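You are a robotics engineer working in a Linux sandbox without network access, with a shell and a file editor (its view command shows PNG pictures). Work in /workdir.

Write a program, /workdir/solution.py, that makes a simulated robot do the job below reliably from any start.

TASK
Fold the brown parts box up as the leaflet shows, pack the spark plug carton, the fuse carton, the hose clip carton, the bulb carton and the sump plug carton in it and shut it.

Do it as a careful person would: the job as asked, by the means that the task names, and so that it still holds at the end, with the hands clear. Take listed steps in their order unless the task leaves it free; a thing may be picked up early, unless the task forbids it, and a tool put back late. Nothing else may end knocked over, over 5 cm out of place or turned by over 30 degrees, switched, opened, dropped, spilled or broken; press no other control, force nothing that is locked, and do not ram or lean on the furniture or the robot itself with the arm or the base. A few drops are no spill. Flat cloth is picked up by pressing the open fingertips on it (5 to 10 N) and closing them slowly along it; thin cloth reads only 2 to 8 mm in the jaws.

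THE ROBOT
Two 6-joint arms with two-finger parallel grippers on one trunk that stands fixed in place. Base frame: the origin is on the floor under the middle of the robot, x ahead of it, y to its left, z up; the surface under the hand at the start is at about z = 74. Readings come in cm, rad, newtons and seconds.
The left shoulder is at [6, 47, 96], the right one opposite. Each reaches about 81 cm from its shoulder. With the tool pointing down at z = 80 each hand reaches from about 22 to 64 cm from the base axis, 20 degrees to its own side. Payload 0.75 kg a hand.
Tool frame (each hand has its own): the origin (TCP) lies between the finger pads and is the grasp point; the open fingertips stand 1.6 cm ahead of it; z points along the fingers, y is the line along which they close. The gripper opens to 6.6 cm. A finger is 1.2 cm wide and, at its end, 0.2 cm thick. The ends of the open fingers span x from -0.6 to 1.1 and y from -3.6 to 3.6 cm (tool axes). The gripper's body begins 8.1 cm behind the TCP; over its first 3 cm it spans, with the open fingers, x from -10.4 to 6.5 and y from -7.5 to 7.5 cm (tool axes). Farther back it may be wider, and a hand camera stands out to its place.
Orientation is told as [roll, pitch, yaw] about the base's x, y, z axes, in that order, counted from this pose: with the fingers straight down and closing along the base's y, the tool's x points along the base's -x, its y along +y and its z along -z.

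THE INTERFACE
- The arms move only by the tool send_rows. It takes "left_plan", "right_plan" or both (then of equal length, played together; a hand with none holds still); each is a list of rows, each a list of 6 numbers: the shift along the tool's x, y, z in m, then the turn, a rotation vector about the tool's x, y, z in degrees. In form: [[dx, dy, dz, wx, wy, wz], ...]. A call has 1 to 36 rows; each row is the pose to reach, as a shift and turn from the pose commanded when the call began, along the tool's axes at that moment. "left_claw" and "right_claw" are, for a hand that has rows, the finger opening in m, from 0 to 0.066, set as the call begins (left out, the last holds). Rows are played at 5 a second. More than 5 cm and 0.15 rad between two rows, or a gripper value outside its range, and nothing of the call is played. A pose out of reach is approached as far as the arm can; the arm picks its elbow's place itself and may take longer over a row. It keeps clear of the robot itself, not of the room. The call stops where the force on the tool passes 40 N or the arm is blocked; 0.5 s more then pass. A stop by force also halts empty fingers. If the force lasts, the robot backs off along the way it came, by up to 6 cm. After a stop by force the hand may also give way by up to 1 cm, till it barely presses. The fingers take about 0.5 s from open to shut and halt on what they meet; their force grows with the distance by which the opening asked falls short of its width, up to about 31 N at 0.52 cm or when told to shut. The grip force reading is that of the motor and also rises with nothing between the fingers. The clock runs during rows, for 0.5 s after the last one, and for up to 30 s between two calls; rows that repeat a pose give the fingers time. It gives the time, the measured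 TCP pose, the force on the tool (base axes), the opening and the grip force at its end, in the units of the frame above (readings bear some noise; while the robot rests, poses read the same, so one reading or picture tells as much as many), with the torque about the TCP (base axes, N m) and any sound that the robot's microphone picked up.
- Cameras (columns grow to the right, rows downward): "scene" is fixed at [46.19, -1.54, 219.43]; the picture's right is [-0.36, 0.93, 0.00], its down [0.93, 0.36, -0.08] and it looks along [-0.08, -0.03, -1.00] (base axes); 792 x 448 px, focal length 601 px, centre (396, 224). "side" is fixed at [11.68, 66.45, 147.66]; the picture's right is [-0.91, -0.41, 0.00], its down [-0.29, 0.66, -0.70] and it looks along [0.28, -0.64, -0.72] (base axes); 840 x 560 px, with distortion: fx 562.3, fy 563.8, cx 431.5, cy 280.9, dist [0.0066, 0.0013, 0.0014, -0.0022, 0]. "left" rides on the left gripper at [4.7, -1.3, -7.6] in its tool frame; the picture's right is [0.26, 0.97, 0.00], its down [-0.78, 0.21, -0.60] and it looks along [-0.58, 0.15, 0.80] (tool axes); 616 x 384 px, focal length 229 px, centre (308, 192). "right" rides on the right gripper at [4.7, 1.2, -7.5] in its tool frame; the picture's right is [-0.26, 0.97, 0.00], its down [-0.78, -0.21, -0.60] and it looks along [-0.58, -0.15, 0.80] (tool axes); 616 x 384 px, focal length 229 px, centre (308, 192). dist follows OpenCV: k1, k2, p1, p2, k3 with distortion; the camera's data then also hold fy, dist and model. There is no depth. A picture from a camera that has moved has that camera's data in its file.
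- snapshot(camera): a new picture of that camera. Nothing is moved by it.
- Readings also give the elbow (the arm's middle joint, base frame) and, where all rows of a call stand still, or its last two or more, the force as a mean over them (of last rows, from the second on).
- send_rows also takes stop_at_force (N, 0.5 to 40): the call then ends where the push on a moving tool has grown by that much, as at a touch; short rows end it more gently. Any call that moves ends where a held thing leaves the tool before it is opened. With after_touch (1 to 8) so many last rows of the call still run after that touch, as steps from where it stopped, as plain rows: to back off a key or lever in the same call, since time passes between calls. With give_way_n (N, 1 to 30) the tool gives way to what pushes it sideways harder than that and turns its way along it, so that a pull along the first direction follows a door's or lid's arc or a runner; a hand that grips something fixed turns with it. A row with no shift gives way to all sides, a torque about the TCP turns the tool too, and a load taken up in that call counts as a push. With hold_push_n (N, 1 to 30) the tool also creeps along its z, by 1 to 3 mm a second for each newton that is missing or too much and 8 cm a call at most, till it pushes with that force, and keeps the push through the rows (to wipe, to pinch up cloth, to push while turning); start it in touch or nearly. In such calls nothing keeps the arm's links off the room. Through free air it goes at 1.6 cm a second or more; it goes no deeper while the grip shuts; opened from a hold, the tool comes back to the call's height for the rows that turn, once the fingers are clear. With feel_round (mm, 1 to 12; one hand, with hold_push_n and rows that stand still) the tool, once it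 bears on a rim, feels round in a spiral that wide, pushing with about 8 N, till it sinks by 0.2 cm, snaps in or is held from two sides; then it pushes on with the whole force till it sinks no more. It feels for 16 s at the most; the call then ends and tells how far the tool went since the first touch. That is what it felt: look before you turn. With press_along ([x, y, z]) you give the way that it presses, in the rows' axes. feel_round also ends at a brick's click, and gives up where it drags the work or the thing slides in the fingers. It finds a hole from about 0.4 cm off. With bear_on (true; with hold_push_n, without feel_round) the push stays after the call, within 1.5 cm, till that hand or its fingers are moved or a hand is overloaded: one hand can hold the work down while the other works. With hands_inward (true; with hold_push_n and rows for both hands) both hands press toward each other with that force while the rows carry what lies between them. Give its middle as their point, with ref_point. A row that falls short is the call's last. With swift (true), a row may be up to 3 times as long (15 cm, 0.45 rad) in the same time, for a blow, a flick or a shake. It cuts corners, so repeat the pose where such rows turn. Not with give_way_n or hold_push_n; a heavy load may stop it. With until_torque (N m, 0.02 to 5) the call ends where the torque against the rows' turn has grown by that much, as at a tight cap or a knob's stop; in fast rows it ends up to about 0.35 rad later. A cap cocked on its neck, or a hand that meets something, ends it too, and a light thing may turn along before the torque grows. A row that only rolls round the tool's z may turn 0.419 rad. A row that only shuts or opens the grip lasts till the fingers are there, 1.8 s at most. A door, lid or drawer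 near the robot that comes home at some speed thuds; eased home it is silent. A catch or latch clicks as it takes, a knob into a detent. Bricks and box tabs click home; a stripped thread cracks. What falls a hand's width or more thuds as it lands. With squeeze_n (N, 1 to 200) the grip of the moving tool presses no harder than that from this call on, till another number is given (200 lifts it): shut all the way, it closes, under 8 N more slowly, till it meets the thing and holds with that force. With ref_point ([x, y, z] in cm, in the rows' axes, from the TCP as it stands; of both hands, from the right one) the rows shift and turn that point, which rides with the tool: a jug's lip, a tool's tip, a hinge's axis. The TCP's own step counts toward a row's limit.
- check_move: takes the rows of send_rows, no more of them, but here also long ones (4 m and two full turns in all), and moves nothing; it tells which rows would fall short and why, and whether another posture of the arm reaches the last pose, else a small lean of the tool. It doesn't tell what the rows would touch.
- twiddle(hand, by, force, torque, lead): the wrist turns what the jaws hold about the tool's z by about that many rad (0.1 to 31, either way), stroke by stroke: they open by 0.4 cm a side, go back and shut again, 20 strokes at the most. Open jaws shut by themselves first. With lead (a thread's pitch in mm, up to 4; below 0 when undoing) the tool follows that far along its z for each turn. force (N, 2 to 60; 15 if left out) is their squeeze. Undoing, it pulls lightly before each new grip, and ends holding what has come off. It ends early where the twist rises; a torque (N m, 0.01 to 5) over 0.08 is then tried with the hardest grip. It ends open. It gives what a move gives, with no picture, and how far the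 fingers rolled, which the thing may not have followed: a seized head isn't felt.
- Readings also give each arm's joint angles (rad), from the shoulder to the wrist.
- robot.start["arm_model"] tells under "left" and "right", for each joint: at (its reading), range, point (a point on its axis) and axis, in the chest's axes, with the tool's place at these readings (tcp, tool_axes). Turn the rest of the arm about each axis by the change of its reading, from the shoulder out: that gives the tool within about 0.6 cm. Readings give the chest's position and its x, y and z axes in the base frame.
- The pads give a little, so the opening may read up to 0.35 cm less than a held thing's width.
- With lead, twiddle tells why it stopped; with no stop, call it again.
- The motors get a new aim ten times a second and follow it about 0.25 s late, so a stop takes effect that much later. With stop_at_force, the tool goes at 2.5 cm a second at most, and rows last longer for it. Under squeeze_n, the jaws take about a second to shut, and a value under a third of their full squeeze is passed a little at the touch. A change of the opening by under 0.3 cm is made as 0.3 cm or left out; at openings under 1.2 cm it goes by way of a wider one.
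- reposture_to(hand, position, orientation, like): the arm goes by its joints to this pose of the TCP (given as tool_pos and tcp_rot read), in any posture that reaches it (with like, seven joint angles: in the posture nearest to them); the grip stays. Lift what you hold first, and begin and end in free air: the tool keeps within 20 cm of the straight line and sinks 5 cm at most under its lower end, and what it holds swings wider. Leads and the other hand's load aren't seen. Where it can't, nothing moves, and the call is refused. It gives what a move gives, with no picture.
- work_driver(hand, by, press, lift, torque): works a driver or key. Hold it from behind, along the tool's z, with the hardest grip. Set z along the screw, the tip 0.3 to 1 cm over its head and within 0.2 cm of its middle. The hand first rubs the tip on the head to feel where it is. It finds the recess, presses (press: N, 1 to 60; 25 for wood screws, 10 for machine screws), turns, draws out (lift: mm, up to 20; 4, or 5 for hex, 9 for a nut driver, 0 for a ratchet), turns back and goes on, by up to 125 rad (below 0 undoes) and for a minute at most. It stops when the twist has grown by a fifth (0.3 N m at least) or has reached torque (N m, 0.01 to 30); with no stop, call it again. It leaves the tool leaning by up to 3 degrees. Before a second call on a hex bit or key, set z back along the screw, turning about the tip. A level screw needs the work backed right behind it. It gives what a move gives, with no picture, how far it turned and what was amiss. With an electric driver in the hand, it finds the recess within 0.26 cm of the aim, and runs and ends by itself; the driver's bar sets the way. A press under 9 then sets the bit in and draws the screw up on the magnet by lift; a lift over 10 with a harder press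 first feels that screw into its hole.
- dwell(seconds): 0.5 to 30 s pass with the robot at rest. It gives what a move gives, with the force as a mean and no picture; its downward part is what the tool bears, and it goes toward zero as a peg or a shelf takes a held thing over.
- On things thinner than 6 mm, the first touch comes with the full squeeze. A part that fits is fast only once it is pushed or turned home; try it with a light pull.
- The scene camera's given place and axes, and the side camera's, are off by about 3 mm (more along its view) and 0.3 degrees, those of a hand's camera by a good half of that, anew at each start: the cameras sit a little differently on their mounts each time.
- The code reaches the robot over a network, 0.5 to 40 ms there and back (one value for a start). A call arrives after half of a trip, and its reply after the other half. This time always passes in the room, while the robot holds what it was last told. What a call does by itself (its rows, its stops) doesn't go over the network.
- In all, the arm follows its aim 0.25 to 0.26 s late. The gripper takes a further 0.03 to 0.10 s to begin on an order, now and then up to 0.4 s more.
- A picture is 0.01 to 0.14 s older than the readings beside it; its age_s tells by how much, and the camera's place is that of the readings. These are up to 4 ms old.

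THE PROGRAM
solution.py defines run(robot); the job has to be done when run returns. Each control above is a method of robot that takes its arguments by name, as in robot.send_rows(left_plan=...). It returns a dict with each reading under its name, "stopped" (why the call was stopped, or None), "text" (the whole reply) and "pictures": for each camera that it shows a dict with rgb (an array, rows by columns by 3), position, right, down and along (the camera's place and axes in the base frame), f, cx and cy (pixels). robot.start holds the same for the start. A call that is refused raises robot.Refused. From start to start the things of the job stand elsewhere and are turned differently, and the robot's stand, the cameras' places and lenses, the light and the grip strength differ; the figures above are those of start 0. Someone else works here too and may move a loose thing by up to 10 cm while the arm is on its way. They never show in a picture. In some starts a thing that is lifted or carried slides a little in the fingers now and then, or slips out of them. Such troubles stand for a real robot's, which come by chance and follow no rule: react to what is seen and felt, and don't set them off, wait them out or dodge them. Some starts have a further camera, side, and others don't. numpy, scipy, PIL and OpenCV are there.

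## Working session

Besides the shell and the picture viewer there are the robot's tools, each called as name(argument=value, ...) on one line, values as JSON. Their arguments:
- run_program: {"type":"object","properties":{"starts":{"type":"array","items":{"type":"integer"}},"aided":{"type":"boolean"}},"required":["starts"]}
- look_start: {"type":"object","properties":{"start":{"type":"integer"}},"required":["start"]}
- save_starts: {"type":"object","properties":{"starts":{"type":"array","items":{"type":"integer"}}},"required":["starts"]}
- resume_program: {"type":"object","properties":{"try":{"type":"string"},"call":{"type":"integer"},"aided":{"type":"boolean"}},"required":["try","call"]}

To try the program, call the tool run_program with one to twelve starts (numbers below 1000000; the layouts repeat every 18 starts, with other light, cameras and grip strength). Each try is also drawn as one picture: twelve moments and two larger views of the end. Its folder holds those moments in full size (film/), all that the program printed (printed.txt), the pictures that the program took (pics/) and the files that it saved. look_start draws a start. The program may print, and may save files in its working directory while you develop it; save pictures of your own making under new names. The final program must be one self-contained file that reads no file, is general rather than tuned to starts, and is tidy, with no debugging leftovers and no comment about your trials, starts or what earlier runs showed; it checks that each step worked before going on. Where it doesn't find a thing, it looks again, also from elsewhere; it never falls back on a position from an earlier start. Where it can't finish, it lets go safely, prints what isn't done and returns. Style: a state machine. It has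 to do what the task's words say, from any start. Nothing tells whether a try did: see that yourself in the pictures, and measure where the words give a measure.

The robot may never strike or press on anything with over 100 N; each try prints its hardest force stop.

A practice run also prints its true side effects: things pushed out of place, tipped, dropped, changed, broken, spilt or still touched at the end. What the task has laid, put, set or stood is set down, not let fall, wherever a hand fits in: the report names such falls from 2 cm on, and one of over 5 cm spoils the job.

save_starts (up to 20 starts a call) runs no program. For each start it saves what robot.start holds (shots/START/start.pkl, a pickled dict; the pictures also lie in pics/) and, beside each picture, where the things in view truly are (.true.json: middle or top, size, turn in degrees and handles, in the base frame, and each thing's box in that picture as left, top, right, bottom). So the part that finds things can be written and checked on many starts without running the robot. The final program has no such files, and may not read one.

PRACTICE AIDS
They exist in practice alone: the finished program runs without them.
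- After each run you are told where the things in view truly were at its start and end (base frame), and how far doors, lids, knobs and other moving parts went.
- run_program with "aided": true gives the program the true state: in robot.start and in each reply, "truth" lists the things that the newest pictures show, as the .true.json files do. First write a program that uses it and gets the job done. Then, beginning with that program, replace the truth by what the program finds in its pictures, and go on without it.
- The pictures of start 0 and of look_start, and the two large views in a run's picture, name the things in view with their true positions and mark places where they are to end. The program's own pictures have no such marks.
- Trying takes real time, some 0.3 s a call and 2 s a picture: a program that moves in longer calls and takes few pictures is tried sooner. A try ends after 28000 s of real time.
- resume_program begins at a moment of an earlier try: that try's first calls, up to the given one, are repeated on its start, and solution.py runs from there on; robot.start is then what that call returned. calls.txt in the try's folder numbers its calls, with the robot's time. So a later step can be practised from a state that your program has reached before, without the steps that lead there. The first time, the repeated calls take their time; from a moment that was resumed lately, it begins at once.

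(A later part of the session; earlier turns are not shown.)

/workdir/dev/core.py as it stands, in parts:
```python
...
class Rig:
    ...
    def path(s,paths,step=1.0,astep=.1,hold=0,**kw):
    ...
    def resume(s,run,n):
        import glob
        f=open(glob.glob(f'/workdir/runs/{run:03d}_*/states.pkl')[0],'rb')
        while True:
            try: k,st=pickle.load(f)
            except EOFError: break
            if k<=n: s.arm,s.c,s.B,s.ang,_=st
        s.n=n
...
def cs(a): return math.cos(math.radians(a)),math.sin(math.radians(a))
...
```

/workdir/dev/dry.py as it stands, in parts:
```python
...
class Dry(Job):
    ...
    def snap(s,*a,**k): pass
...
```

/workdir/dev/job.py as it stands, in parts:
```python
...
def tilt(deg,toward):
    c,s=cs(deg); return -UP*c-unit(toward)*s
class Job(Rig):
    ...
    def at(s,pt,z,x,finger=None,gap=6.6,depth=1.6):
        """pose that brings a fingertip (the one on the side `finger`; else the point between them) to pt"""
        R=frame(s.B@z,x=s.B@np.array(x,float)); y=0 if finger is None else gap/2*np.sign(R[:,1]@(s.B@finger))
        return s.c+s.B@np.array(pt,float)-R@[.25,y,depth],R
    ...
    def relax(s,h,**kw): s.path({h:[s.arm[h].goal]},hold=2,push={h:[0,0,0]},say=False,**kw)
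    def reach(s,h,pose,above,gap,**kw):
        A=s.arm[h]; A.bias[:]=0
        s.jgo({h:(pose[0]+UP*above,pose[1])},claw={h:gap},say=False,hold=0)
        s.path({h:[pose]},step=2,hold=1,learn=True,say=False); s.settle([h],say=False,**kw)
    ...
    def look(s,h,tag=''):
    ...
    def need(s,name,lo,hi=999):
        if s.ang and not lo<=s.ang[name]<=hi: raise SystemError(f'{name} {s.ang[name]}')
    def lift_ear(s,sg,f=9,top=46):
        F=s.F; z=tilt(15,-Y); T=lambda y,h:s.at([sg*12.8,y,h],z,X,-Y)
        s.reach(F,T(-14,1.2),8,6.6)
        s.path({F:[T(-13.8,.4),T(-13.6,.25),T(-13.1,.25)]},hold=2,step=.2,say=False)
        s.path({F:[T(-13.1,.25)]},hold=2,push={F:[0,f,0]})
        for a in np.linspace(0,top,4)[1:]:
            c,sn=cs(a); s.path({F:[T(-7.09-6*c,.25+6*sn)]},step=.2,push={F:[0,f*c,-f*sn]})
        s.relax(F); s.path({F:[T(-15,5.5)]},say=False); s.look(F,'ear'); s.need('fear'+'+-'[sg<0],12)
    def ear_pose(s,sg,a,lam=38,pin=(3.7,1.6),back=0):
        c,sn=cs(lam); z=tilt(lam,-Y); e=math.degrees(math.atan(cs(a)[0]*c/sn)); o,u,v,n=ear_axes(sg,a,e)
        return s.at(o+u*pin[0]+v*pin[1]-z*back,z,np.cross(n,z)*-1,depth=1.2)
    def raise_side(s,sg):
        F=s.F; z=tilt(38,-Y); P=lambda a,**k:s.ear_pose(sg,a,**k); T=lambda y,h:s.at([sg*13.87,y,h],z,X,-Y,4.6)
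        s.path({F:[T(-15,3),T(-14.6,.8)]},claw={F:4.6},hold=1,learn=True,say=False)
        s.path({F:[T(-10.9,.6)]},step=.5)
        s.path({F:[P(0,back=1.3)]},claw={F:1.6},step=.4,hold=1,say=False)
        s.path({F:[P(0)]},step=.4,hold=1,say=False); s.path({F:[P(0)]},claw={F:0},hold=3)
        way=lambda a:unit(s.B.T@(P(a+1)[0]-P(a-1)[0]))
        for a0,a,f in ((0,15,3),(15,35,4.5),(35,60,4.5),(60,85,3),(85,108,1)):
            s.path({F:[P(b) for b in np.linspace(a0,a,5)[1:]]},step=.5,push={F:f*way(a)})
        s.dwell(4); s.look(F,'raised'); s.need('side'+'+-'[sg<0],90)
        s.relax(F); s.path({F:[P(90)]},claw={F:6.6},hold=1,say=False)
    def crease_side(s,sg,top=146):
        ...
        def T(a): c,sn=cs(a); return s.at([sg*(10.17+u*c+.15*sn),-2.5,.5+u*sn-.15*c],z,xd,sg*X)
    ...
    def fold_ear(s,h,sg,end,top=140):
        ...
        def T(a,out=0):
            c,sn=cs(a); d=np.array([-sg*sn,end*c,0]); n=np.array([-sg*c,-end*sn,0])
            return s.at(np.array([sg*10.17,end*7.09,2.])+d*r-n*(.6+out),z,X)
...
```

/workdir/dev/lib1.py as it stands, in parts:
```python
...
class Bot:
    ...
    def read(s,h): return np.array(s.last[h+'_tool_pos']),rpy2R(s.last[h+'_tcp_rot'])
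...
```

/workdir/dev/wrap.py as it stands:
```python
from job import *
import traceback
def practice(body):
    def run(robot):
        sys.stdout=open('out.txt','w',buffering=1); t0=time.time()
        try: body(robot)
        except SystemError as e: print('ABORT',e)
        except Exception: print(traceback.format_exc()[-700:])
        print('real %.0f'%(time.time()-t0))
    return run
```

```bash
cd /workdir; cat dev/dry.py dev/coll.py dev/show.py; cat runs/016_start2/out.txt | tail -30; cat runs/017_start2/out.txt; cat runs/015_start2/out.txt
```

```text
from job import *
from coll import hand,cdist,Fake
import job,builtins
class Dry(Job):
    def __init__(s,c=(39.5,4),yaw=180,state=None):
        Rig.__init__(s,Fake); s.load('/workdir/runs/007_start2/cal.state'); s.c=np.array([*c,74.]); s.B=Rz(np.radians(yaw)); s.clear()
        if state: s.resume(*state)
    def clear(s): s.w=dict(apart=99,low=99,plat=99,leaf=0,q1=0,roll=0,q4=9,wall=99)
    def snap(s,*a,**k): pass
    def dwell(s,t): pass
    def keep(s): pass
    def need(s,*a): pass
    def settle(s,*a,**k): pass
    def play(s,Q,claw=None,push=None,**kw):
        n=max(map(len,Q.values())); w=s.w
        for h,c in (claw or {}).items(): s.arm[h].gap=c
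        for k in range(n):
            for h,q in Q.items():
                A=s.arm[h]; q=q[min(k,len(q)-1)]
                if abs(q-A.qd).max()>.5: print('JUMP',h,A.qd,q)
                A.q=A.qd=q; w['q1']=max(w['q1'],q[1]); w['roll']=max(w['roll'],abs(q[5])); w['q4']=min(w['q4'],abs(q[4]))
            P={h:hand(*A.pose,A.gap) for h,A in s.arm.items()}; w['apart']=min(w['apart'],cdist(*P.values()).min())
            for h in Q:
                b=hand(*s.arm[h].pose,0,False); p=P[h]; w['low']=min(w['low'],b[:,2].min()-74)
                w['plat']=min(w['plat'],np.hypot((p[:,0]-18).clip(0),(p[:,2]-83.3).clip(0)).min()); w['leaf']=max(w['leaf'],(p[:,0]-.8*(p[:,2]-74)).max())
                l=abs((b-s.c)@s.B); w['wall']=min(w['wall'],np.linalg.norm((l-[10.3,7.6,5.6]).clip(0),axis=1).min())
    def do(s,name,*a,**k):
        s.clear(); pr=builtins.print; builtins.print=lambda *a,**k:pr(*a) if a and a[0]=='JUMP' else None
        try: getattr(s,name)(*a,**k); err=''
        except Exception as e: err=repr(e)
        builtins.print=pr; print(f'{name}{a}',' '.join(f'{k} {v:.1f}' if k!='q1' else f'q1 {v:.2f}' for k,v in s.w.items()),err)
if __name__=='__main__':
    g=Dry(); g.do('hold',g.K,0,2.5)
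    for sg in (1,-1): g.do('lift_ear',sg); g.do('raise_side',sg); g.do('crease_side',sg)
    for sg in (-1,1): g.do('fold_ear',g.F,sg,-1)
from core import *
from scipy.spatial.distance import cdist
def grid(x,y,z,step=1.2):
    a=[np.linspace(l,h,max(2,int((h-l)/step)+2)) for l,h in (x,y,z)]
    return np.stack(np.meshgrid(*a),-1).reshape(-1,3)
BODY=np.vstack([grid((-1.5,2),(-7.5,7.5),(-10,-7.2)),grid((2,6.8),(-2.6,2.6),(-10,-7.2)),grid((-11.2,-6.5),(-2.2,2.2),(-13.3,-9)),grid((-6.5,-2),(-1.5,1.5),(-15,-12)),grid((-3,3),(-3,3),(-22,-10),2)])
def finger(gap,g):
    P=[]
    for t in np.r_[0,.5,1:8.9:.78]:
        w=min(.6+.32*t,2.7) if t<7 else 1.8
        P+=[(.25+a*w,g*(gap/2+.07*t+b*min(.2+.43*t,2.4)),1.6-t) for a in (-1,0,1) for b in (0,1)]
    return np.array(P)
def hand(p,R,gap,fingers=True): return p+(np.vstack([BODY,finger(gap,1),finger(gap,-1)]) if fingers else BODY)@R.T
def report(g,poses,tag=''):
    out=tag; P={}
    for h,(p,R,gap) in poses.items():
        A=g.arm[h]
        try: q=A.solve(p,R,np.array([.9,.3,1.2,0,1.2,0])); w=fk(h,q)[3]; out+=f' | {h[0]} q {np.round(q,1)} reach {np.linalg.norm(w-SH[h]):.0f}'
        except Exception as e: out+=' | '+str(e)
        P[h]=hand(p,R,gap); b=hand(p,R,gap,False)
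        out+=f' low {b[:,2].min()-74:.1f} plat {np.hypot((P[h][:,0]-18).clip(0),(P[h][:,2]-83.3).clip(0)).min():.1f} X {P[h][:,0].max():.0f}'
    if len(P)==2: out+=f' | apart {cdist(*P.values()).min():.1f}'
    print(out)
class Fake:
    start=pickle.load(open('/workdir/shots/2/start.pkl','rb'))
import sys; sys.path.insert(0,'/workdir/dev')
from core import *
L=[l for l in loadlog(int(sys.argv[1])) if l['tag'] not in('cal','start')]
if len(sys.argv)>2 and sys.argv[2]!='-': L=[l for l in L if any(str(l['n'])==a or l['tag']==a or l['cam']==a for a in sys.argv[2].split(','))]
W=int(sys.argv[3]) if len(sys.argv)>3 else 480; H=W*3//4; ims=[]
for l in L:
    im=l['pic']['rgb'][:,:,::-1]
    if l['cam'] in HANDS: im=im[::-1,::-1][:,52:-52]
    else:
        v=View(l['pic']); c=np.array([38,0,80.]); u=v.px((c-v.p)@v.R); r=30*l['pic']['f']/np.linalg.norm(c-v.p)
        im=cv2.getRectSubPix(np.ascontiguousarray(im),(int(2*r),int(1.5*r)),(float(u[0]),float(u[1])))
    im=cv2.resize(im,(W,H),interpolation=cv2.INTER_CUBIC); im=(255*(im/255.)**.7).astype(np.uint8)
    cv2.putText(im,f"{l['n']} {l['tag']}",(4,16),0,.55,(0,255,255),2); ims.append(im)
k=min(len(ims),1920//W)
while len(ims)%k: ims.append(ims[0]*0)
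cv2.imwrite('/workdir/dev/v.png',np.vstack([np.hstack(ims[i:i+k]) for i in range(0,len(ims),k)]))
(117) l tip [-6.5  -3.7   2.08] off [0.12 0.1  0.08] F [ 2.79 -2.31  0.8 ] gap 0.0 t 212.4
     a 140 f -0.2 err 0.03 c 0.13
[119] creased left ([40.2, 1.2, 74.1], -180.0, 0) {}
    fit 58 125 0.33 [40.26  1.27 73.95] -179.7 tilt [-0.31  0.04]
   !! ['stops so far: 1, the hardest at 40 N']
   !! ['stops so far: 1, the hardest at 40 N']
[122] off left ([40.2, 1.2, 74.1], -180.0, 0) {}
    fit 100 137 0.22 [40.31  1.31 74.02] -179.6 tilt [-0.14 -0.05]
   !! ['stops so far: 1, the hardest at 40 N']
   !! ['stops so far: 1, the hardest at 40 N']
   !! ['stops so far: 1, the hardest at 40 N']
   !! ['stops so far: 1, the hardest at 40 N']
(126) l tip [ 5.53 -7.42  2.09] off [0.16 0.27 0.09] F [ 1.99 -1.51  0.4 ] gap 0.0 t 232.7
[127] 90 left ([40.2, 1.2, 74.1], -180.0, 0) {'fear+': 2.8}
    fit 55 177 0.15 [40.25  1.23 74.07] -179.6 tilt [-0.23  0.12]
   !! ['stops so far: 1, the hardest at 40 N']
(128) l tip [ 6.26 -4.72  2.05] off [0.55 0.49 0.05] F [ 1.78 -2.81  1.3 ] gap 0.0 t 235.0
     a 120 f 1.5 err -0.70 c 0.50
   !! ['stops so far: 1, the hardest at 40 N']
(129) l tip [ 6.68 -3.74  2.07] off [0.05 0.06 0.07] F [ 1.19 -1.11  2.1 ] gap 0.0 t 236.2
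     a 140 f 0.1 err -0.08 c 0.61
[131] creased left ([40.2, 1.2, 74.1], -180.0, 0) {'fear+': 2.8}
    fit 49 163 0.23 [40.31  1.2  74.03] -179.8 tilt [-0.29  0.29]
   !! ['stops so far: 1, the hardest at 40 N']
   !! ['stops so far: 1, the hardest at 40 N']
[134] off left ([40.2, 1.2, 74.1], -180.0, 0) {'fear+': 2.8}
    fit 104 262 0.36 [40.3   1.25 74.07] -179.6 tilt [-0.35  0.18]
[135]  scene ([40.2, 1.2, 74.1], -180.0, 0) {'fear+': 2.8}
[136]  side ([40.2, 1.2, 74.1], -180.0, 0) {'fear+': 2.8}
385.3574080467224
(41) l 13.1 -9.5 1.2 off 0.32 0.40 0.09 F -1 -11 2 g6.6
(42) l 13.3 -9.2 2.7 off 0.47 0.46 0.00 F -1 -8 -1 g6.6
(43) l 13.3 -8.7 4.0 off 0.52 0.41 -0.15 F -1 -7 -0 g6.6
(44) l 13.9 -7.3 5.2 off 1.12 0.74 -0.26 F 0 -0 -2 g6.6
[47] ear left 39.9 3.8 74.1 179 0 fear+=7.9
ABORT fear+ 7.9
real 34
[[-0.99  0.11 -0.09]
 [ 0.15  0.78 -0.61]
 [ 0.   -0.62 -0.79]]
(50) l tip [ 13.81 -12.72   4.25] off [ 0.   -0.02 -0.  ] F [ 0.31 -0.76 -0.6 ] gap 6.6 t 93.6
(51) l tip [ 13.8  -10.33   3.81] off [-0.   -0.13  0.05] F [ 2.79 -1.11  0.9 ] gap 6.6 t 95.5
[52] under left ([41.0, 2.0, 74.1], 172.0, 0) {'fear+': 18.8}
(53) l tip [13.46 -9.79  2.43] off [-0.32  0.    0.97] F [  8.72 -13.98  26.9 ] gap 3.42 t 98.0
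[54] near left ([41.0, 2.0, 74.1], 172.0, 0) {'fear+': 24.3}
(55) l tip [13.66 -8.73  2.19] off [-0.11 -0.16  0.14] F [ 1.   -1.98 -1.2 ] gap 2.01 t 99.6
(56) l tip [13.59 -8.62  2.26] off [-0.18 -0.05  0.21] F [ 1.78 -3.18  0.8 ] gap 0.18 t 101.4
[57] grip left ([41.0, 2.0, 74.1], 172.0, 0) {'fear+': 51.6}
(58) l tip [13.35 -8.63  2.76] off [ 0.2  -0.03 -0.12] F [ 2.72 -1.32 -1.8 ] gap 0.24 t 102.6
     a 15.0 f 2.0 err 0.22 c 0.29
(59) l tip [13.01 -8.73  3.26] off [ 0.63 -0.03 -0.24] F [ 4.48  0.46 -4.8 ] gap 0.33 t 103.5
     a 30 f 2.8 err 0.65 c 0.37
(60) l tip [12.68 -8.78  3.56] off [ 0.3  -0.08  0.07] F [ 8.42 -1.59 -1.  ] gap 0.24 t 104.5
     a 30 f 4.5 err 0.21 c 0.37
[61] s30 left ([41.0, 2.0, 74.1], 172.0, 0) {'side+': 23.1, 'fear+': 48.5}
(62) l tip [11.81 -8.97  4.16] off [ 0.24 -0.09  0.33] F [11.17 -3.11  6.6 ] gap 0.21 t 105.7
     a 45.0 f 4.5 err 0.13 c 0.44
(63) l tip [10.82 -9.19  4.45] off [-0.03 -0.07  0.55] F [11.25 -1.58 10.7 ] gap 0.18 t 107.1
     a 60 f 4.8 err -0.00 c 0.47
[64] s60 left ([41.0, 2.0, 74.1], 172.0, 0) {'side+': 58.4, 'fear+': 32.8}
(65) l tip [10.19 -9.45  4.36] off [-0.18 -0.07  0.55] F [ 7.93  1.06 13.  ] gap 0.18 t 108.6
     a 75.0 f 4.8 err 0.05 c 0.43
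(66) l tip [ 9.76 -9.6   4.32] off [-0.42 -0.09  0.58] F [8.97 0.2  8.1 ] gap 0.18 t 110.2
     a 90 f 4.9 err -0.42 c 0.35
(67) l tip [ 9.76 -9.6   4.3 ] off [-0.41 -0.1   0.56] F [ 6.67 -2.76  8.6 ] gap 0.18 t 111.1
     a 90 f 3.7 err -0.41 c 0.35
(68) l tip [ 9.73 -9.59  4.32] off [-0.45 -0.08  0.58] F [ 7.61 -4.34 11.2 ] gap 0.18 t 112.1
     a 90 f 2.5 err -0.45 c 0.35
(69) l tip [ 9.78 -9.6   4.31] off [-0.4  -0.09  0.57] F [ 5.02 -4.62  8.3 ] gap 0.18 t 113.0
     a 90 f 1.3 err -0.40 c 0.35
(70) l tip [ 9.78 -9.59  4.31] off [-0.39 -0.09  0.57] F [ 3.55 -3.52  9.8 ] gap 0.18 t 114.0
     a 90 f 0.1 err -0.39 c 0.35
[71] s90 left ([41.1, 1.9, 74.1], 172.0, 0) {'side+': 90.6}
(72) l tip [ 9.69 -9.6   4.32] off [-0.41 -0.13  0.55] F [ 3.15 -3.58 12.5 ] gap 0.18 t 115.4
     a 98.0 f -1.0 err -0.35 c 0.20
(73) l tip [ 9.63 -9.52  4.33] off [-0.33 -0.16  0.51] F [ 0.23 -0.88  9.5 ] gap 0.18 t 116.8
     a 106 f -2.8 err -0.29 c 0.18
(74) l tip [ 9.64 -9.54  4.28] off [-0.31 -0.18  0.46] F [ 1.01 -2.78 10.4 ] gap 0.18 t 117.7
     a 106 f -3.0 err -0.25 c 0.18
(75) l tip [ 9.6  -9.52  4.31] off [-0.35 -0.16  0.48] F [ 0.03 -3.63 10.9 ] gap 0.18 t 118.7
     a 106 f -3.0 err -0.30 c 0.18
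(76) l tip [ 9.6  -9.52  4.31] off [-0.36 -0.16  0.48] F [ 1.74 -3.59 11.6 ] gap 0.18 t 119.6
     a 106 f -3.0 err -0.31 c 0.18
(77) l tip [ 9.59 -9.52  4.3 ] off [-0.36 -0.16  0.47] F [ 1.97 -3.75 12.  ] gap 0.18 t 120.6
     a 106 f -3.0 err -0.31 c 0.18
[78] s106 left ([41.1, 1.9, 74.1], 172.0, 0) {'side+': 104.6, 'fear+': -18.6}
[-0.2  4.4 10.2]
[80] held side ([41.0, 1.9, 74.1], 172.0, 0) {'side+': 105.1, 'fear+': -18.6}
(81) l tip [ 9.55 -9.49  4.3 ] off [-0.41 -0.12  0.47] F [ 3.67 -5.73  9.6 ] gap 0.18 t 128.5
[82] lax left ([41.0, 1.9, 74.1], 172.0, 0) {'side+': 105.5, 'fear+': -18.8}
(83) l tip [10.09 -9.71  3.65] off [-0.08 -0.22 -0.1 ] F [-2.96  0.88 -1.4 ] gap 6.57 t 130.5
(84) l tip [ 10.16 -12.55   7.64] off [-0.01  0.02 -0.05] F [-2.12  0.7  -1.7 ] gap 6.57 t 132.3
[85] off left ([41.1, 1.9, 74.1], 172.0, 0) {'side+': 61.4, 'fear+': 2.4}
[86] off side ([41.1, 1.9, 74.1], 172.0, 0) {'side+': 61.4, 'fear+': 2.4}
105.32822227478027
```

View /workdir/start0/pics/000_side.png

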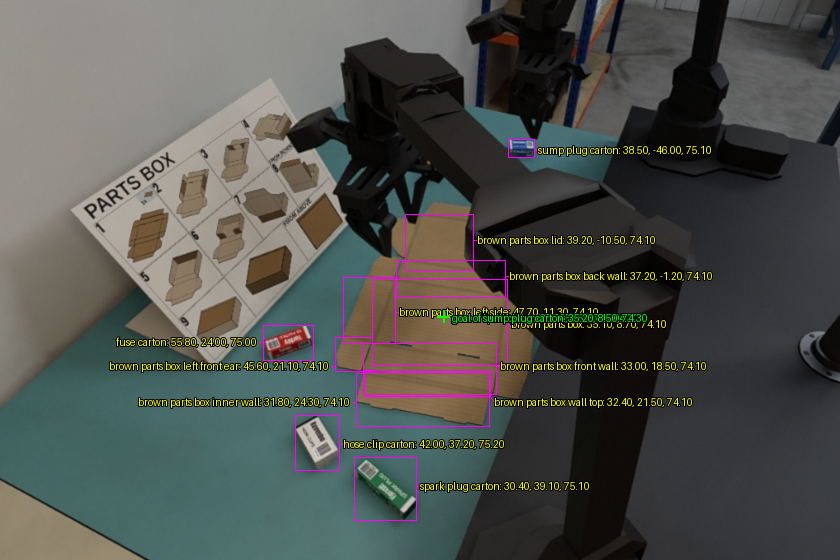

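```bash
cd /workdir; cat runs/010_start2/out.txt | head -70; echo ------; cat runs/011_start2/out.txt | head -80
```

```text
(29) r tip [12.79  3.23  0.41] off [ 0.3   0.23 -0.19] F [ 0.48 -0.54 21.4 ] gap 0.0
== saved hold at call 29
(35) l tip [12.43 -9.95  1.14] off [ 0.03 -0.04  0.04] F [ 1.43 -0.8   1.1 ] gap 6.6
(36) l tip [12.45 -9.81  1.16] off [0.05 0.11 0.06] F [-0.82 -6.79  0.5 ] gap 6.6
(37) l tip [12.4  -9.8   1.53] off [-0.    0.08 -0.1 ] F [-1.18 -6.44 -1.4 ] gap 6.6
[38] a5 left ([41.0, 2.0, 74.1], 172.0, 0) {'fear+': 3.7}
(39) l tip [12.45 -9.74  2.06] off [ 0.05  0.07 -0.09] F [-1.39 -6.37 -0.9 ] gap 6.6
[40] a10 left ([41.0, 2.0, 74.1], 172.0, 0) {'fear+': 8.7}
(41) l tip [12.42 -9.59  2.68] off [0.02 0.1  0.02] F [-2.04 -5.35 -1.2 ] gap 6.6
[42] a15 left ([41.0, 2.0, 74.1], 172.0, 0) {'fear+': 14.5}
(43) l tip [12.51 -9.48  3.11] off [ 0.11  0.06 -0.04] F [-1.46 -7.29  0.1 ] gap 6.6
[44] a20 left ([41.0, 2.0, 74.1], 172.0, 0) {'fear+': 19.2}
(45) l tip [12.46 -9.26  3.65] off [ 0.06  0.04 -0.08] F [-1.75 -5.31  0.3 ] gap 6.6
[46] a26 left ([41.0, 2.0, 74.1], 172.0, 0) {'fear+': 24.7}
(47) l tip [12.49 -8.87  4.35] off [ 0.09  0.01 -0.11] F [-1.22 -6.14  0.9 ] gap 6.6
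[48] a34 left ([41.0, 2.0, 74.1], 172.0, 0) {'fear+': 32.5}
(49) l tip [12.51 -8.3   5.11] off [ 0.11  0.06 -0.01] F [-0.62 -4.74  0.6 ] gap 6.6
[50] a42 left ([41.0, 2.0, 74.1], 172.0, 0) {'fear+': 41.4}
(51) l tip [12.48 -7.72  5.68] off [ 0.08  0.04 -0.02] F [-0.75 -4.56  0.4 ] gap 6.6
[52] a50 left ([41.0, 2.0, 74.1], 172.0, 0) {'fear+': 49.4}
(53) l tip [12.48 -7.05  6.2 ] off [ 0.08 -0.15 -0.1 ] F [-1.05 -3.89  0.9 ] gap 6.6
[54] a60 left ([41.0, 2.0, 74.1], 172.0, 0) {'fear+': 57.6}
(55) l tip [12.25 -7.07  6.29] off [-0.15 -1.12 -0.46] F [  6.09 -15.99   5.4 ] gap 6.6
[56] a70 left ([41.0, 2.0, 74.1], 172.0, 0) {'fear+': 25.6}
[58] off left ([41.0, 2.0, 74.1], 172.0, 0) {'fear+': 25.6}
[59] later left ([41.0, 2.0, 74.1], 172.0, 0) {'fear+': 25.6}
------
(29) r tip [13.    3.07  0.35] off [ 0.5   0.06 -0.25] F [ 0.08 -1.91 19.1 ] gap 0.0
(32) l tip [ 12.56 -10.14   1.13] off [-0.04 -0.22  0.02] F [ 2.01 -3.34  3.6 ] gap 6.6
(33) l tip [12.86 -9.68  1.12] off [0.26 0.23 0.02] F [  0.75 -10.6    3.7 ] gap 6.6
(34) l tip [12.85 -9.54  2.58] off [ 0.25  0.16 -0.08] F [-0.43 -5.32 -1.3 ] gap 6.6
(35) l tip [12.84 -9.05  3.96] off [ 0.24  0.05 -0.15] F [-1.44 -5.37 -0.2 ] gap 6.6
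(36) l tip [12.82 -8.05  5.29] off [ 0.22  0.03 -0.13] F [ 0.06 -4.54  1.6 ] gap 6.6
[37] up left ([41.0, 1.9, 74.1], 172.0, 0) {'fear+': 44.2}
[40] off left ([41.0, 1.9, 74.1], 172.0, 0) {'fear+': 18.8}
(44) r tip [2.86 1.1  0.36] off [-0.14  0.1  -0.24] F [-0.52 -3.31 23.2 ] gap 0.0
== saved pre at call 48
(49) l tip [ 13.5  -12.45   3.06] off [-0.1  -0.1  -0.03] F [ 1.5 -1.3  1.6] gap 6.6
[50] down left ([41.0, 2.0, 74.1], 172.0, 0) {'fear+': 18.8}
(51) l tip [ 13.   -10.69   3.06] off [-0.6  -0.65 -0.03] F [ 1.23 -3.56  0.8 ] gap 6.57
[52] y-12 left ([41.0, 2.0, 74.1], 172.0, 0) {'fear+': 18.8}
(53) l tip [13.66 -8.03  3.11] off [0.06 0.02 0.03] F [ 0.57 -1.13  1.7 ] gap 6.6
[54] y-10 left ([41.0, 2.0, 74.1], 172.0, 0) {'fear+': 18.8}
(55) l tip [13.72 -5.96  3.07] off [ 0.12  0.09 -0.01] F [ 1.28 -1.13 -0.3 ] gap 6.6
[56] y-8 left ([41.0, 2.0, 74.1], 172.0, 0) {'fear+': 28.1}
(57) l tip [13.54 -5.39  3.06] off [-0.06 -0.34 -0.12] F [ 1.96 -5.07  2.6 ] gap 6.6
[58] y-7 left ([41.0, 2.0, 74.1], 172.0, 0) {'side+': 2.2, 'fear+': 34.4}
(59) l tip [13.29 -4.93  3.01] off [-0.31 -1.09 -0.37] F [  4.27 -14.64   9.8 ] gap 6.6
[60] y-5.8 left ([41.0, 2.0, 74.1], 172.0, 0) {'side+': 7.3, 'fear+': 34.8}
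== saved in at call 60
(61) l tip [13.2  -4.9   3.53] off [-0.75 -1.06 -0.76] F [ -3.37  -1.81 -10.4 ] gap 6.6
[62] a20 left ([41.0, 2.0, 74.1], 172.0, 0) {'side+': 16.0, 'fear+': 36.2}
(63) l tip [12.95 -4.89  4.45] off [-0.67 -1.05 -0.72] F [ 5.19 -8.54 -5.4 ] gap 6.6
[64] a35 left ([41.0, 1.9, 74.1], 172.0, 0) {'side+': 33.6, 'fear+': 37.9}
(65) l tip [12.36 -4.87  5.15] off [-0.71 -1.03 -0.75] F [ 4.36 -4.92 -8.  ] gap 6.6
[66] a50 left ([41.0, 1.9, 74.1], 172.0, 0) {'side+': 49.8, 'fear+': 38.4}
(67) l tip [11.39 -4.87  5.79] off [-0.93 -1.03 -0.65] F [ 3.81 -2.57 -7.4 ] gap 6.6
[68] a65 left ([41.0, 1.9, 74.1], 172.0, 0) {'side+': 69.8, 'fear+': 35.1}
(69) l tip [10.43 -4.81  6.35] off [-0.99 -0.98 -0.38] F [ 6.49 -2.18 -2.6 ] gap 6.6
[70] a80 left ([41.0, 1.9, 74.1], 172.0, 0) {'side+': 89.1, 'fear+': 30.3}
(71) l tip [10.1  -4.72  6.46] off [-0.34 -0.88 -0.32] F [11.1  -6.76  5.4 ] gap 6.6
[72] a95 left ([41.1, 1.9, 74.1], 172.0, 0) {'side+': 93.9, 'fear+': 29.6}
(73) l tip [ 9.69 -4.6   6.48] off [ 0.25 -0.76 -0.08] F [ 15.72 -10.73  10.1 ] gap 6.57
[74] a110 left ([41.4, 1.6, 74.1], 171.0, 0) {'side+': 94.1, 'fear+': 29.6}
(75) l tip [ 9.1  -4.36  6.31] off [ 0.62 -0.51  0.21] F [ 21.43 -15.15  20.1 ] gap 6.48
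[76] a125 left ([41.9, 1.2, 74.1], 171.0, 0) {'top': 0.9, 'side+': 94.3, 'fear+': 29.6}
[77] top side ([41.9, 1.2, 74.1], 171.0, 0) {'top': 0.9, 'side+': 94.3, 'fear+': 29.6}
(78) l tip [ 9.16 -4.27  5.95] off [ 0.68 -0.42 -0.15] F [11.73 -9.7  10.3 ] gap 6.57
(79) l tip [12.53 -7.11 11.73] off [ 0.03 -0.05 -0.05] F [-1.56  1.69 -1.7 ] gap 6.6
[80] off left ([41.9, 1.2, 74.1], 171.0, 0) {'top': 0.9, 'side+': 53.1, 'fear+': 20.6}
[81] off side ([41.9, 1.2, 74.1], 171.0, 0) {'top': 0.9, 'side+': 53.1, 'fear+': 20.6}
130.29185461997986
```

```bash
cd /workdir; python - <<'E'
import re
s=open('dev/job.py').read()
a=s.index("    def lift_ear"); b=s.index("    def ear_pose")
s=s[:a]+'''    def pry(s,h,x,end,hinge,f=5,top=30,lam=38,gap=4.6,dbg=False):
        d=np.sign(hinge-end); L=abs(hinge-end); z=tilt(lam,-d*Y); T=lambda y,hh:s.at([x,y,hh],z,X,-d*Y,gap)
        s.reach(h,T(end-d*.9,1.2),8,gap)
        s.path({h:[T(end-d*.6,.2)]},hold=2,step=.3,push={h:[0,0,-3]})
        s.path({h:[T(end,.2)]},hold=3,step=.3,push={h:[0,d*f,-1.5]})
        for a in np.linspace(0,top,4 if dbg else 2)[1:]:
            c,sn=cs(a); s.path({h:[T(hinge-d*L*c,.2+L*sn)]},step=.3,push={h:[0,d*f*c,-f*sn]})
            if dbg: s.snap(h,'pry')
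        s.relax(h); s.path({h:[T(end-d*1.5,L*sn)]},say=False)
    def wedge(s,h,x,end,d,lam=38,gap=4.6):
        z=tilt(lam,-d*Y); T=lambda y,hh:s.at([x,y,hh],z,X,-d*Y,gap)
        s.path({h:[T(end-d*1.2,1.)]},claw={h:gap},hold=1,say=False)
        s.path({h:[T(end-d*.6,.2)]},hold=1,step=.3,push={h:[0,0,-2]})
        s.path({h:[T(end+d*1.,.2)]},hold=2,step=.4,push={h:[0,d*1.5,-1]})
        s.relax(h)
    def lift_ear(s,sg,**k):
        s.pry(s.F,sg*12.8,-13.08,-7.09,**k); s.look(s.F,'ear'); s.need('fear'+'+-'[sg<0],2)
        s.wedge(s.F,sg*12.8,-13.08,1)
'''+s[b:]
s=s.replace("        s.path({F:[T(-15,3),T(-14.6,.8)]},claw={F:4.6},hold=1,learn=True,say=False)\n","")
open('dev/job.py','w').write(s)
E
cat > solution.py <<'E'
import sys; sys.path.insert(0,'/workdir/dev')
from wrap import *
@practice
def run(robot):
    g=Job(robot); g.resume(16,37)
    for sg in (1,-1): g.lift_ear(sg,dbg=True); g.raise_side(sg); g.crease_side(sg)
    for sg in (-1,1): g.fold_ear(g.F,sg,-1)
    g.snap('scene'); g.snap('side')
E
cd dev; python dry.py
```

```text
hold('right', 0, 2.5) apart 35.2 low 4.4 plat 14.9 leaf 44.0 q1 0.87 roll 0.6 q4 0.6 wall 1.9 
lift_ear(1,) apart 13.4 low 3.9 plat 2.1 leaf 31.3 q1 0.44 roll 1.1 q4 0.5 wall 7.4 
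raise_side(1,) apart 10.6 low 3.4 plat 1.1 leaf 31.6 q1 0.47 roll 1.4 q4 0.4 wall 5.7 
crease_side(1,) apart 3.7 low 4.1 plat 3.5 leaf 37.5 q1 0.60 roll 1.4 q4 0.4 wall 3.5 
lift_ear(-1,) apart 6.2 low 3.9 plat 10.3 leaf 56.9 q1 0.86 roll 1.3 q4 0.6 wall 7.4 
raise_side(-1,) apart 9.7 low 3.4 plat 23.6 leaf 58.3 q1 0.93 roll 2.2 q4 0.8 wall 5.4 
crease_side(-1,) apart 4.2 low 5.7 plat 17.7 leaf 51.0 q1 0.87 roll 1.7 q4 0.6 wall 3.5 
fold_ear('left', -1, -1) apart 3.1 low 4.8 plat 18.2 leaf 52.5 q1 0.74 roll 1.5 q4 0.4 wall 2.3 
fold_ear('left', 1, -1) apart 3.1 low 4.8 plat 4.0 leaf 41.3 q1 0.63 roll 0.5 q4 0.6 wall 3.1 
```

resume_program(try="016_start2", call=37, aided=true)

```text
start 2: the program ran to its end; ended at 83 s after 13 calls; force stops 0; side effects: kit box is still touched; picture: runs/018_start2/film.png
truly, at the start (base frame, cm): brown parts box middle [41.0, 2.0, 74.1], turned 172.0 degrees; spark plug carton middle [27.0, 41.8, 75.1], turned 19.0 degrees; brown parts box inside top [40.9, 1.8, 74.3], turned 172.0 degrees; fuse carton middle [42.8, 44.6, 75.0], turned 35.0 degrees; hose clip carton middle [54.2, 31.7, 75.2], turned 151.0 degrees; bulb carton middle [44.2, -41.0, 75.1], turned -85.0 degrees; sump plug carton middle [33.6, -35.9, 75.1], turned 161.0 degrees; brown parts box back wall middle [39.5, -8.0, 74.1], turned to -0.0 degrees (shut 90.0, open 0.0); brown parts box right back ear middle [26.9, -6.1, 74.1], turned to 0.0 degrees (shut 90.0, open 0.0); brown parts box right side middle [28.3, 3.8, 74.1], turned to 0.0 degrees (shut 90.0, open 0.0); brown parts box lid middle [38.2, -17.5, 74.1], turned to -0.0 degrees (shut 90.0, open 0.0); brown parts box right lid wing middle [26.5, -16.1, 74.1], turned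 to 0.0 degrees (shut 90.0, open 0.0); brown parts box inner wall middle [43.3, 17.8, 74.1], turned to -0.0 degrees (shut 90.0, open 0.0); brown parts box right front ear middle [29.7, 13.7, 74.1], turned to -0.0 degrees (shut 90.0, open 0.0); brown parts box wall top middle [42.9, 14.9, 74.1], turned to -0.0 degrees (shut 90.0, open 0.0); brown parts box left back ear middle [52.2, -9.8, 74.1], turned to 0.0 degrees (shut 90.0, open 0.0)
truly, at the end (base frame, cm): brown parts box middle [40.0, 3.9, 74.1], turned 179.0 degrees; spark plug carton middle [27.0, 41.8, 75.1], turned 19.0 degrees; brown parts box inside top [40.0, 3.8, 74.3], turned 179.0 degrees; fuse carton middle [42.8, 44.6, 75.0], turned 35.0 degrees; hose clip carton middle [54.2, 31.7, 75.2], turned 151.0 degrees; bulb carton middle [44.2, -41.0, 75.1], turned -85.0 degrees; sump plug carton middle [33.6, -35.9, 75.1], turned 161.0 degrees; brown parts box right front ear middle [27.4, 14.2, 74.2], turned to 0.3 degrees (shut 90.0, open 0.0); brown parts box back wall middle [39.7, -6.1, 74.1], turned to 0.1 degrees (shut 90.0, open 0.0); brown parts box left side middle [52.8, 3.6, 74.1], turned to 0.1 degrees (shut 90.0, open 0.0); brown parts box front wall middle [40.2, 14.0, 74.2], turned to 0.1 degrees (shut 90.0, open 0.0); brown parts box wall top middle [40.3, 17.0, 74.2], turned to 0.7 degrees (shut 90.0, open 0.0); brown parts box left back ear middle [52.5, -6.4, 74.2], turned to 0.1 degrees (shut 90.0, open 0.0); brown parts box inner wall middle [40.4, 19.9, 74.2], turned to -0.0 degrees (shut 90.0, open 0.0); brown parts box right side middle [27.2, 4.2, 74.1], turned to 0.1 degrees (shut 90.0, open 0.0); brown parts box right back ear middle [26.9, -5.8, 74.2], turned to 0.1 degrees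 (shut 90.0, open 0.0)
truly, parts that move: brown parts box back wall turns from 90 (shut) to 0 (open) degrees: -0 at the start, -0 to 0.1 on the way, 0.1 at the end; brown parts box right back ear turns from 90 (shut) to 0 (open) degrees: 0 at the start, 0 to 0.1 on the way, 0.1 at the end; brown parts box right side turns from 90 (shut) to 0 (open) degrees: 0 at the start, 0 to 0.1 on the way, 0.1 at the end; brown parts box lid turns from 90 (shut) to 0 (open) degrees: -0 at the start, -0 to -0 on the way, -0 at the end; brown parts box right lid wing turns from 90 (shut) to 0 (open) degrees: 0 at the start, 0 to 0 on the way, 0 at the end; brown parts box inner wall turns from 90 (shut) to 0 (open) degrees: -0 at the start, -0 to -0 on the way, -0 at the end; brown parts box right front ear turns from 90 (shut) to 0 (open) degrees: -0 at the start, -0 to 6.5 on the way, 0.3 at the end; brown parts box wall top turns from 90 (shut) to 0 (open) degrees: -0 at the start, -0 to 0.7 on the way, 0.7 at the end
```

```bash
cd /workdir; cat runs/018*/out.txt
```

```text
(40) l 12.8 -12.0 1.7 off 0.01 -0.17 0.13 F 7 -12 18 g4.6
(41) l 12.6 -11.2 1.8 off -0.22 0.09 0.19 F 0 -9 8 g4.7
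(42) l 12.8 -11.1 2.5 off 0.04 0.10 -0.17 F -1 -6 -2 g4.7
[43] pry left 40.0 3.9 74.1 179 0 fear+=6.5
(44) l 13.4 -10.2 3.7 off 0.59 0.67 0.01 F 0 -1 -2 g4.7
[45] pry left 40.0 3.9 74.1 179 0 
(46) l 13.5 -9.9 4.6 off 0.68 0.54 -0.05 F -0 0 -2 g4.7
[47] pry left 40.0 3.9 74.1 179 0 
[50] ear left 40.0 3.9 74.1 179 0 
ABORT fear+ 0.3
real 32
```

```bash
cd /workdir; python - <<'E'
s=open('dev/job.py').read()
a=s.index("    def pry"); b=s.index("    def ear_pose")
s=s[:a]+'''    def pry(s,h,x,end,hinge,f=6,top=46,lam=12,gap=4.6,dbg=False):
        A=s.arm[h]; d=np.sign(hinge-end); L=abs(hinge-end); z=tilt(lam,-d*Y); T=lambda y,hh:s.at([x,y,hh],z,X,-d*Y,gap)
        s.reach(h,T(end-d*.8,1.2),8,gap)
        for k in range(4):
            s.path({h:[T(end-d*.8,1.2),T(end-d*.5,.2)]},hold=1,step=.6,push={h:[0,0,-1]},say=dbg)
            s.path({h:[T(end,.2)]},hold=2,step=.3,push={h:[0,d*f,-1]},say=dbg)
            s.path({h:[T(end,.7)]},step=.08,push={h:[0,d*f,0]},say=dbg)
            for a in (top/3,top*2/3,top):
                c,sn=cs(a); s.path({h:[T(hinge-d*L*c,.3+L*sn)]},step=.35,push={h:[0,d*f*c,-f*sn]},say=dbg)
                held=-(s.B.T@A.F)@[0,d*c,-sn]; print('  held %.1f'%held)
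                if dbg: s.snap(h,'pry')
                if held<f*.45: break
            s.relax(h); s.path({h:[T(end-d*1.5,.3+L*sn)]},say=False)
            if held>=f*.45: return
    def lift_ear(s,sg,**k):
        s.pry(s.F,sg*12.6,-13.08,-7.09,**k); s.look(s.F,'ear'); s.need('fear'+'+-'[sg<0],10)
'''+s[b:]
s=s.replace("        s.path({F:[T(-10.9,.6)]},step=.5)\n","        s.path({F:[T(-15,3),T(-14.2,.9)]},claw={F:4.6},hold=1,learn=True,say=False)\n        s.path({F:[T(-12,.8),T(-10.9,.9)]},step=.5)\n")
open('dev/job.py','w').write(s)
E
cd dev; python dry.py | grep -v held
```

```text
hold('right', 0, 2.5) apart 35.2 low 4.4 plat 14.9 leaf 44.0 q1 0.87 roll 0.6 q4 0.6 wall 1.9 
lift_ear(1,) apart 10.7 low 7.7 plat 2.3 leaf 29.9 q1 0.44 roll 0.8 q4 0.4 wall 4.7 
raise_side(1,) apart 10.6 low 3.4 plat 1.1 leaf 31.6 q1 0.47 roll 1.4 q4 0.4 wall 5.7 
crease_side(1,) apart 3.7 low 4.1 plat 3.5 leaf 37.5 q1 0.60 roll 1.4 q4 0.4 wall 3.5 
lift_ear(-1,) apart 4.4 low 7.7 plat 10.2 leaf 55.1 q1 0.91 roll 1.3 q4 0.6 wall 4.7 
raise_side(-1,) apart 9.7 low 3.4 plat 23.6 leaf 58.3 q1 0.93 roll 2.2 q4 0.8 wall 5.4 
crease_side(-1,) apart 4.2 low 5.7 plat 17.7 leaf 51.0 q1 0.87 roll 1.7 q4 0.6 wall 3.5 
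fold_ear('left', -1, -1) apart 3.1 low 4.8 plat 18.2 leaf 52.5 q1 0.74 roll 1.5 q4 0.4 wall 2.3 
fold_ear('left', 1, -1) apart 3.1 low 4.8 plat 4.0 leaf 41.3 q1 0.63 roll 0.5 q4 0.6 wall 3.1 
```

resume_program(try="016_start2", call=37, aided=true)

```text
start 2: the program ran to its end; ended at 276 s after 133 calls; force stops 0; side effects: kit box is still touched; picture: runs/019_start2/film.png
truly, at the start (base frame, cm): brown parts box middle [41.0, 2.0, 74.1], turned 172.0 degrees; spark plug carton middle [27.0, 41.8, 75.1], turned 19.0 degrees; brown parts box inside top [40.9, 1.8, 74.3], turned 172.0 degrees; fuse carton middle [42.8, 44.6, 75.0], turned 35.0 degrees; hose clip carton middle [54.2, 31.7, 75.2], turned 151.0 degrees; bulb carton middle [44.2, -41.0, 75.1], turned -85.0 degrees; sump plug carton middle [33.6, -35.9, 75.1], turned 161.0 degrees; brown parts box back wall middle [39.5, -8.0, 74.1], turned to -0.0 degrees (shut 90.0, open 0.0); brown parts box right back ear middle [26.9, -6.1, 74.1], turned to 0.0 degrees (shut 90.0, open 0.0); brown parts box right side middle [28.3, 3.8, 74.1], turned to 0.0 degrees (shut 90.0, open 0.0); brown parts box lid middle [38.2, -17.5, 74.1], turned to -0.0 degrees (shut 90.0, open 0.0); brown parts box right lid wing middle [26.5, -16.1, 74.1], turned to 0.0 degrees (shut 90.0, open 0.0); brown parts box inner wall middle [43.3, 17.8, 74.1], turned to -0.0 degrees (shut 90.0, open 0.0); brown parts box right front ear middle [29.7, 13.7, 74.1], turned to -0.0 degrees (shut 90.0, open 0.0); brown parts box wall top middle [42.9, 14.9, 74.1], turned to -0.0 degrees (shut 90.0, open 0.0); brown parts box left back ear middle [52.2, -9.8, 74.1], turned to 0.0 degrees (shut 90.0,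 open 0.0)
truly, at the end (base frame, cm): brown parts box middle [40.0, 3.8, 74.1], turned 179.0 degrees; spark plug carton middle [27.0, 41.8, 75.1], turned 19.0 degrees; brown parts box inside top [40.0, 3.7, 74.3], turned 179.0 degrees; fuse carton middle [42.8, 44.6, 75.0], turned 35.0 degrees; hose clip carton middle [54.2, 31.7, 75.2], turned 151.0 degrees; bulb carton middle [44.2, -41.0, 75.1], turned -85.0 degrees; sump plug carton middle [33.6, -35.9, 75.1], turned 161.0 degrees; brown parts box back wall middle [39.8, -6.2, 74.1], turned to 0.1 degrees (shut 90.0, open 0.0); brown parts box right front ear middle [32.4, 11.4, 77.3], turned to 84.3 degrees (shut 90.0, open 0.0); brown parts box left side middle [50.5, 3.6, 76.8], turned to 82.8 degrees (shut 90.0, open 0.0); brown parts box right side middle [29.3, 4.1, 76.8], turned to 79.0 degrees (shut 90.0, open 0.0); brown parts box front wall middle [40.2, 13.9, 74.1], turned to -0.0 degrees (shut 90.0, open 0.0); brown parts box left back ear middle [50.9, -6.3, 76.7], turned to -11.5 degrees (shut 90.0, open 0.0); brown parts box wall top middle [40.3, 16.9, 74.2], turned to 0.6 degrees (shut 90.0, open 0.0); brown parts box left front ear middle [47.8, 11.3, 77.1], turned to 80.2 degrees (shut 90.0, open 0.0); brown parts box right back ear middle [29.1, -5.9, 76.7], turned to -0.6 degrees (shut 90.0, open 0.0)
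truly, parts that move: brown parts box back wall turns from 90 (shut) to 0 (open) degrees: -0 at the start, -0 to 0.1 on the way, 0.1 at the end; brown parts box right back ear turns from 90 (shut) to 0 (open) degrees: 0 at the start, -14.5 to 0.2 on the way, -0.6 at the end; brown parts box right side turns from 90 (shut) to 0 (open) degrees: 0 at the start, 0 to 141.7 on the way, 79 at the end; brown parts box lid turns from 90 (shut) to 0 (open) degrees: -0 at the start, -0.1 to -0 on the way, -0.1 at the end; brown parts box right lid wing turns from 90 (shut) to 0 (open) degrees: 0 at the start, 0 to 0 on the way, 0 at the end; brown parts box inner wall turns from 90 (shut) to 0 (open) degrees: -0 at the start, -0 to -0 on the way, -0 at the end; brown parts box right front ear turns from 90 (shut) to 0 (open) degrees: -0 at the start, -20.7 to 142.5 on the way, 84.3 at the end; brown parts box wall top turns from 90 (shut) to 0 (open) degrees: -0 at the start, -0 to 0.7 on the way, 0.6 at the end
```

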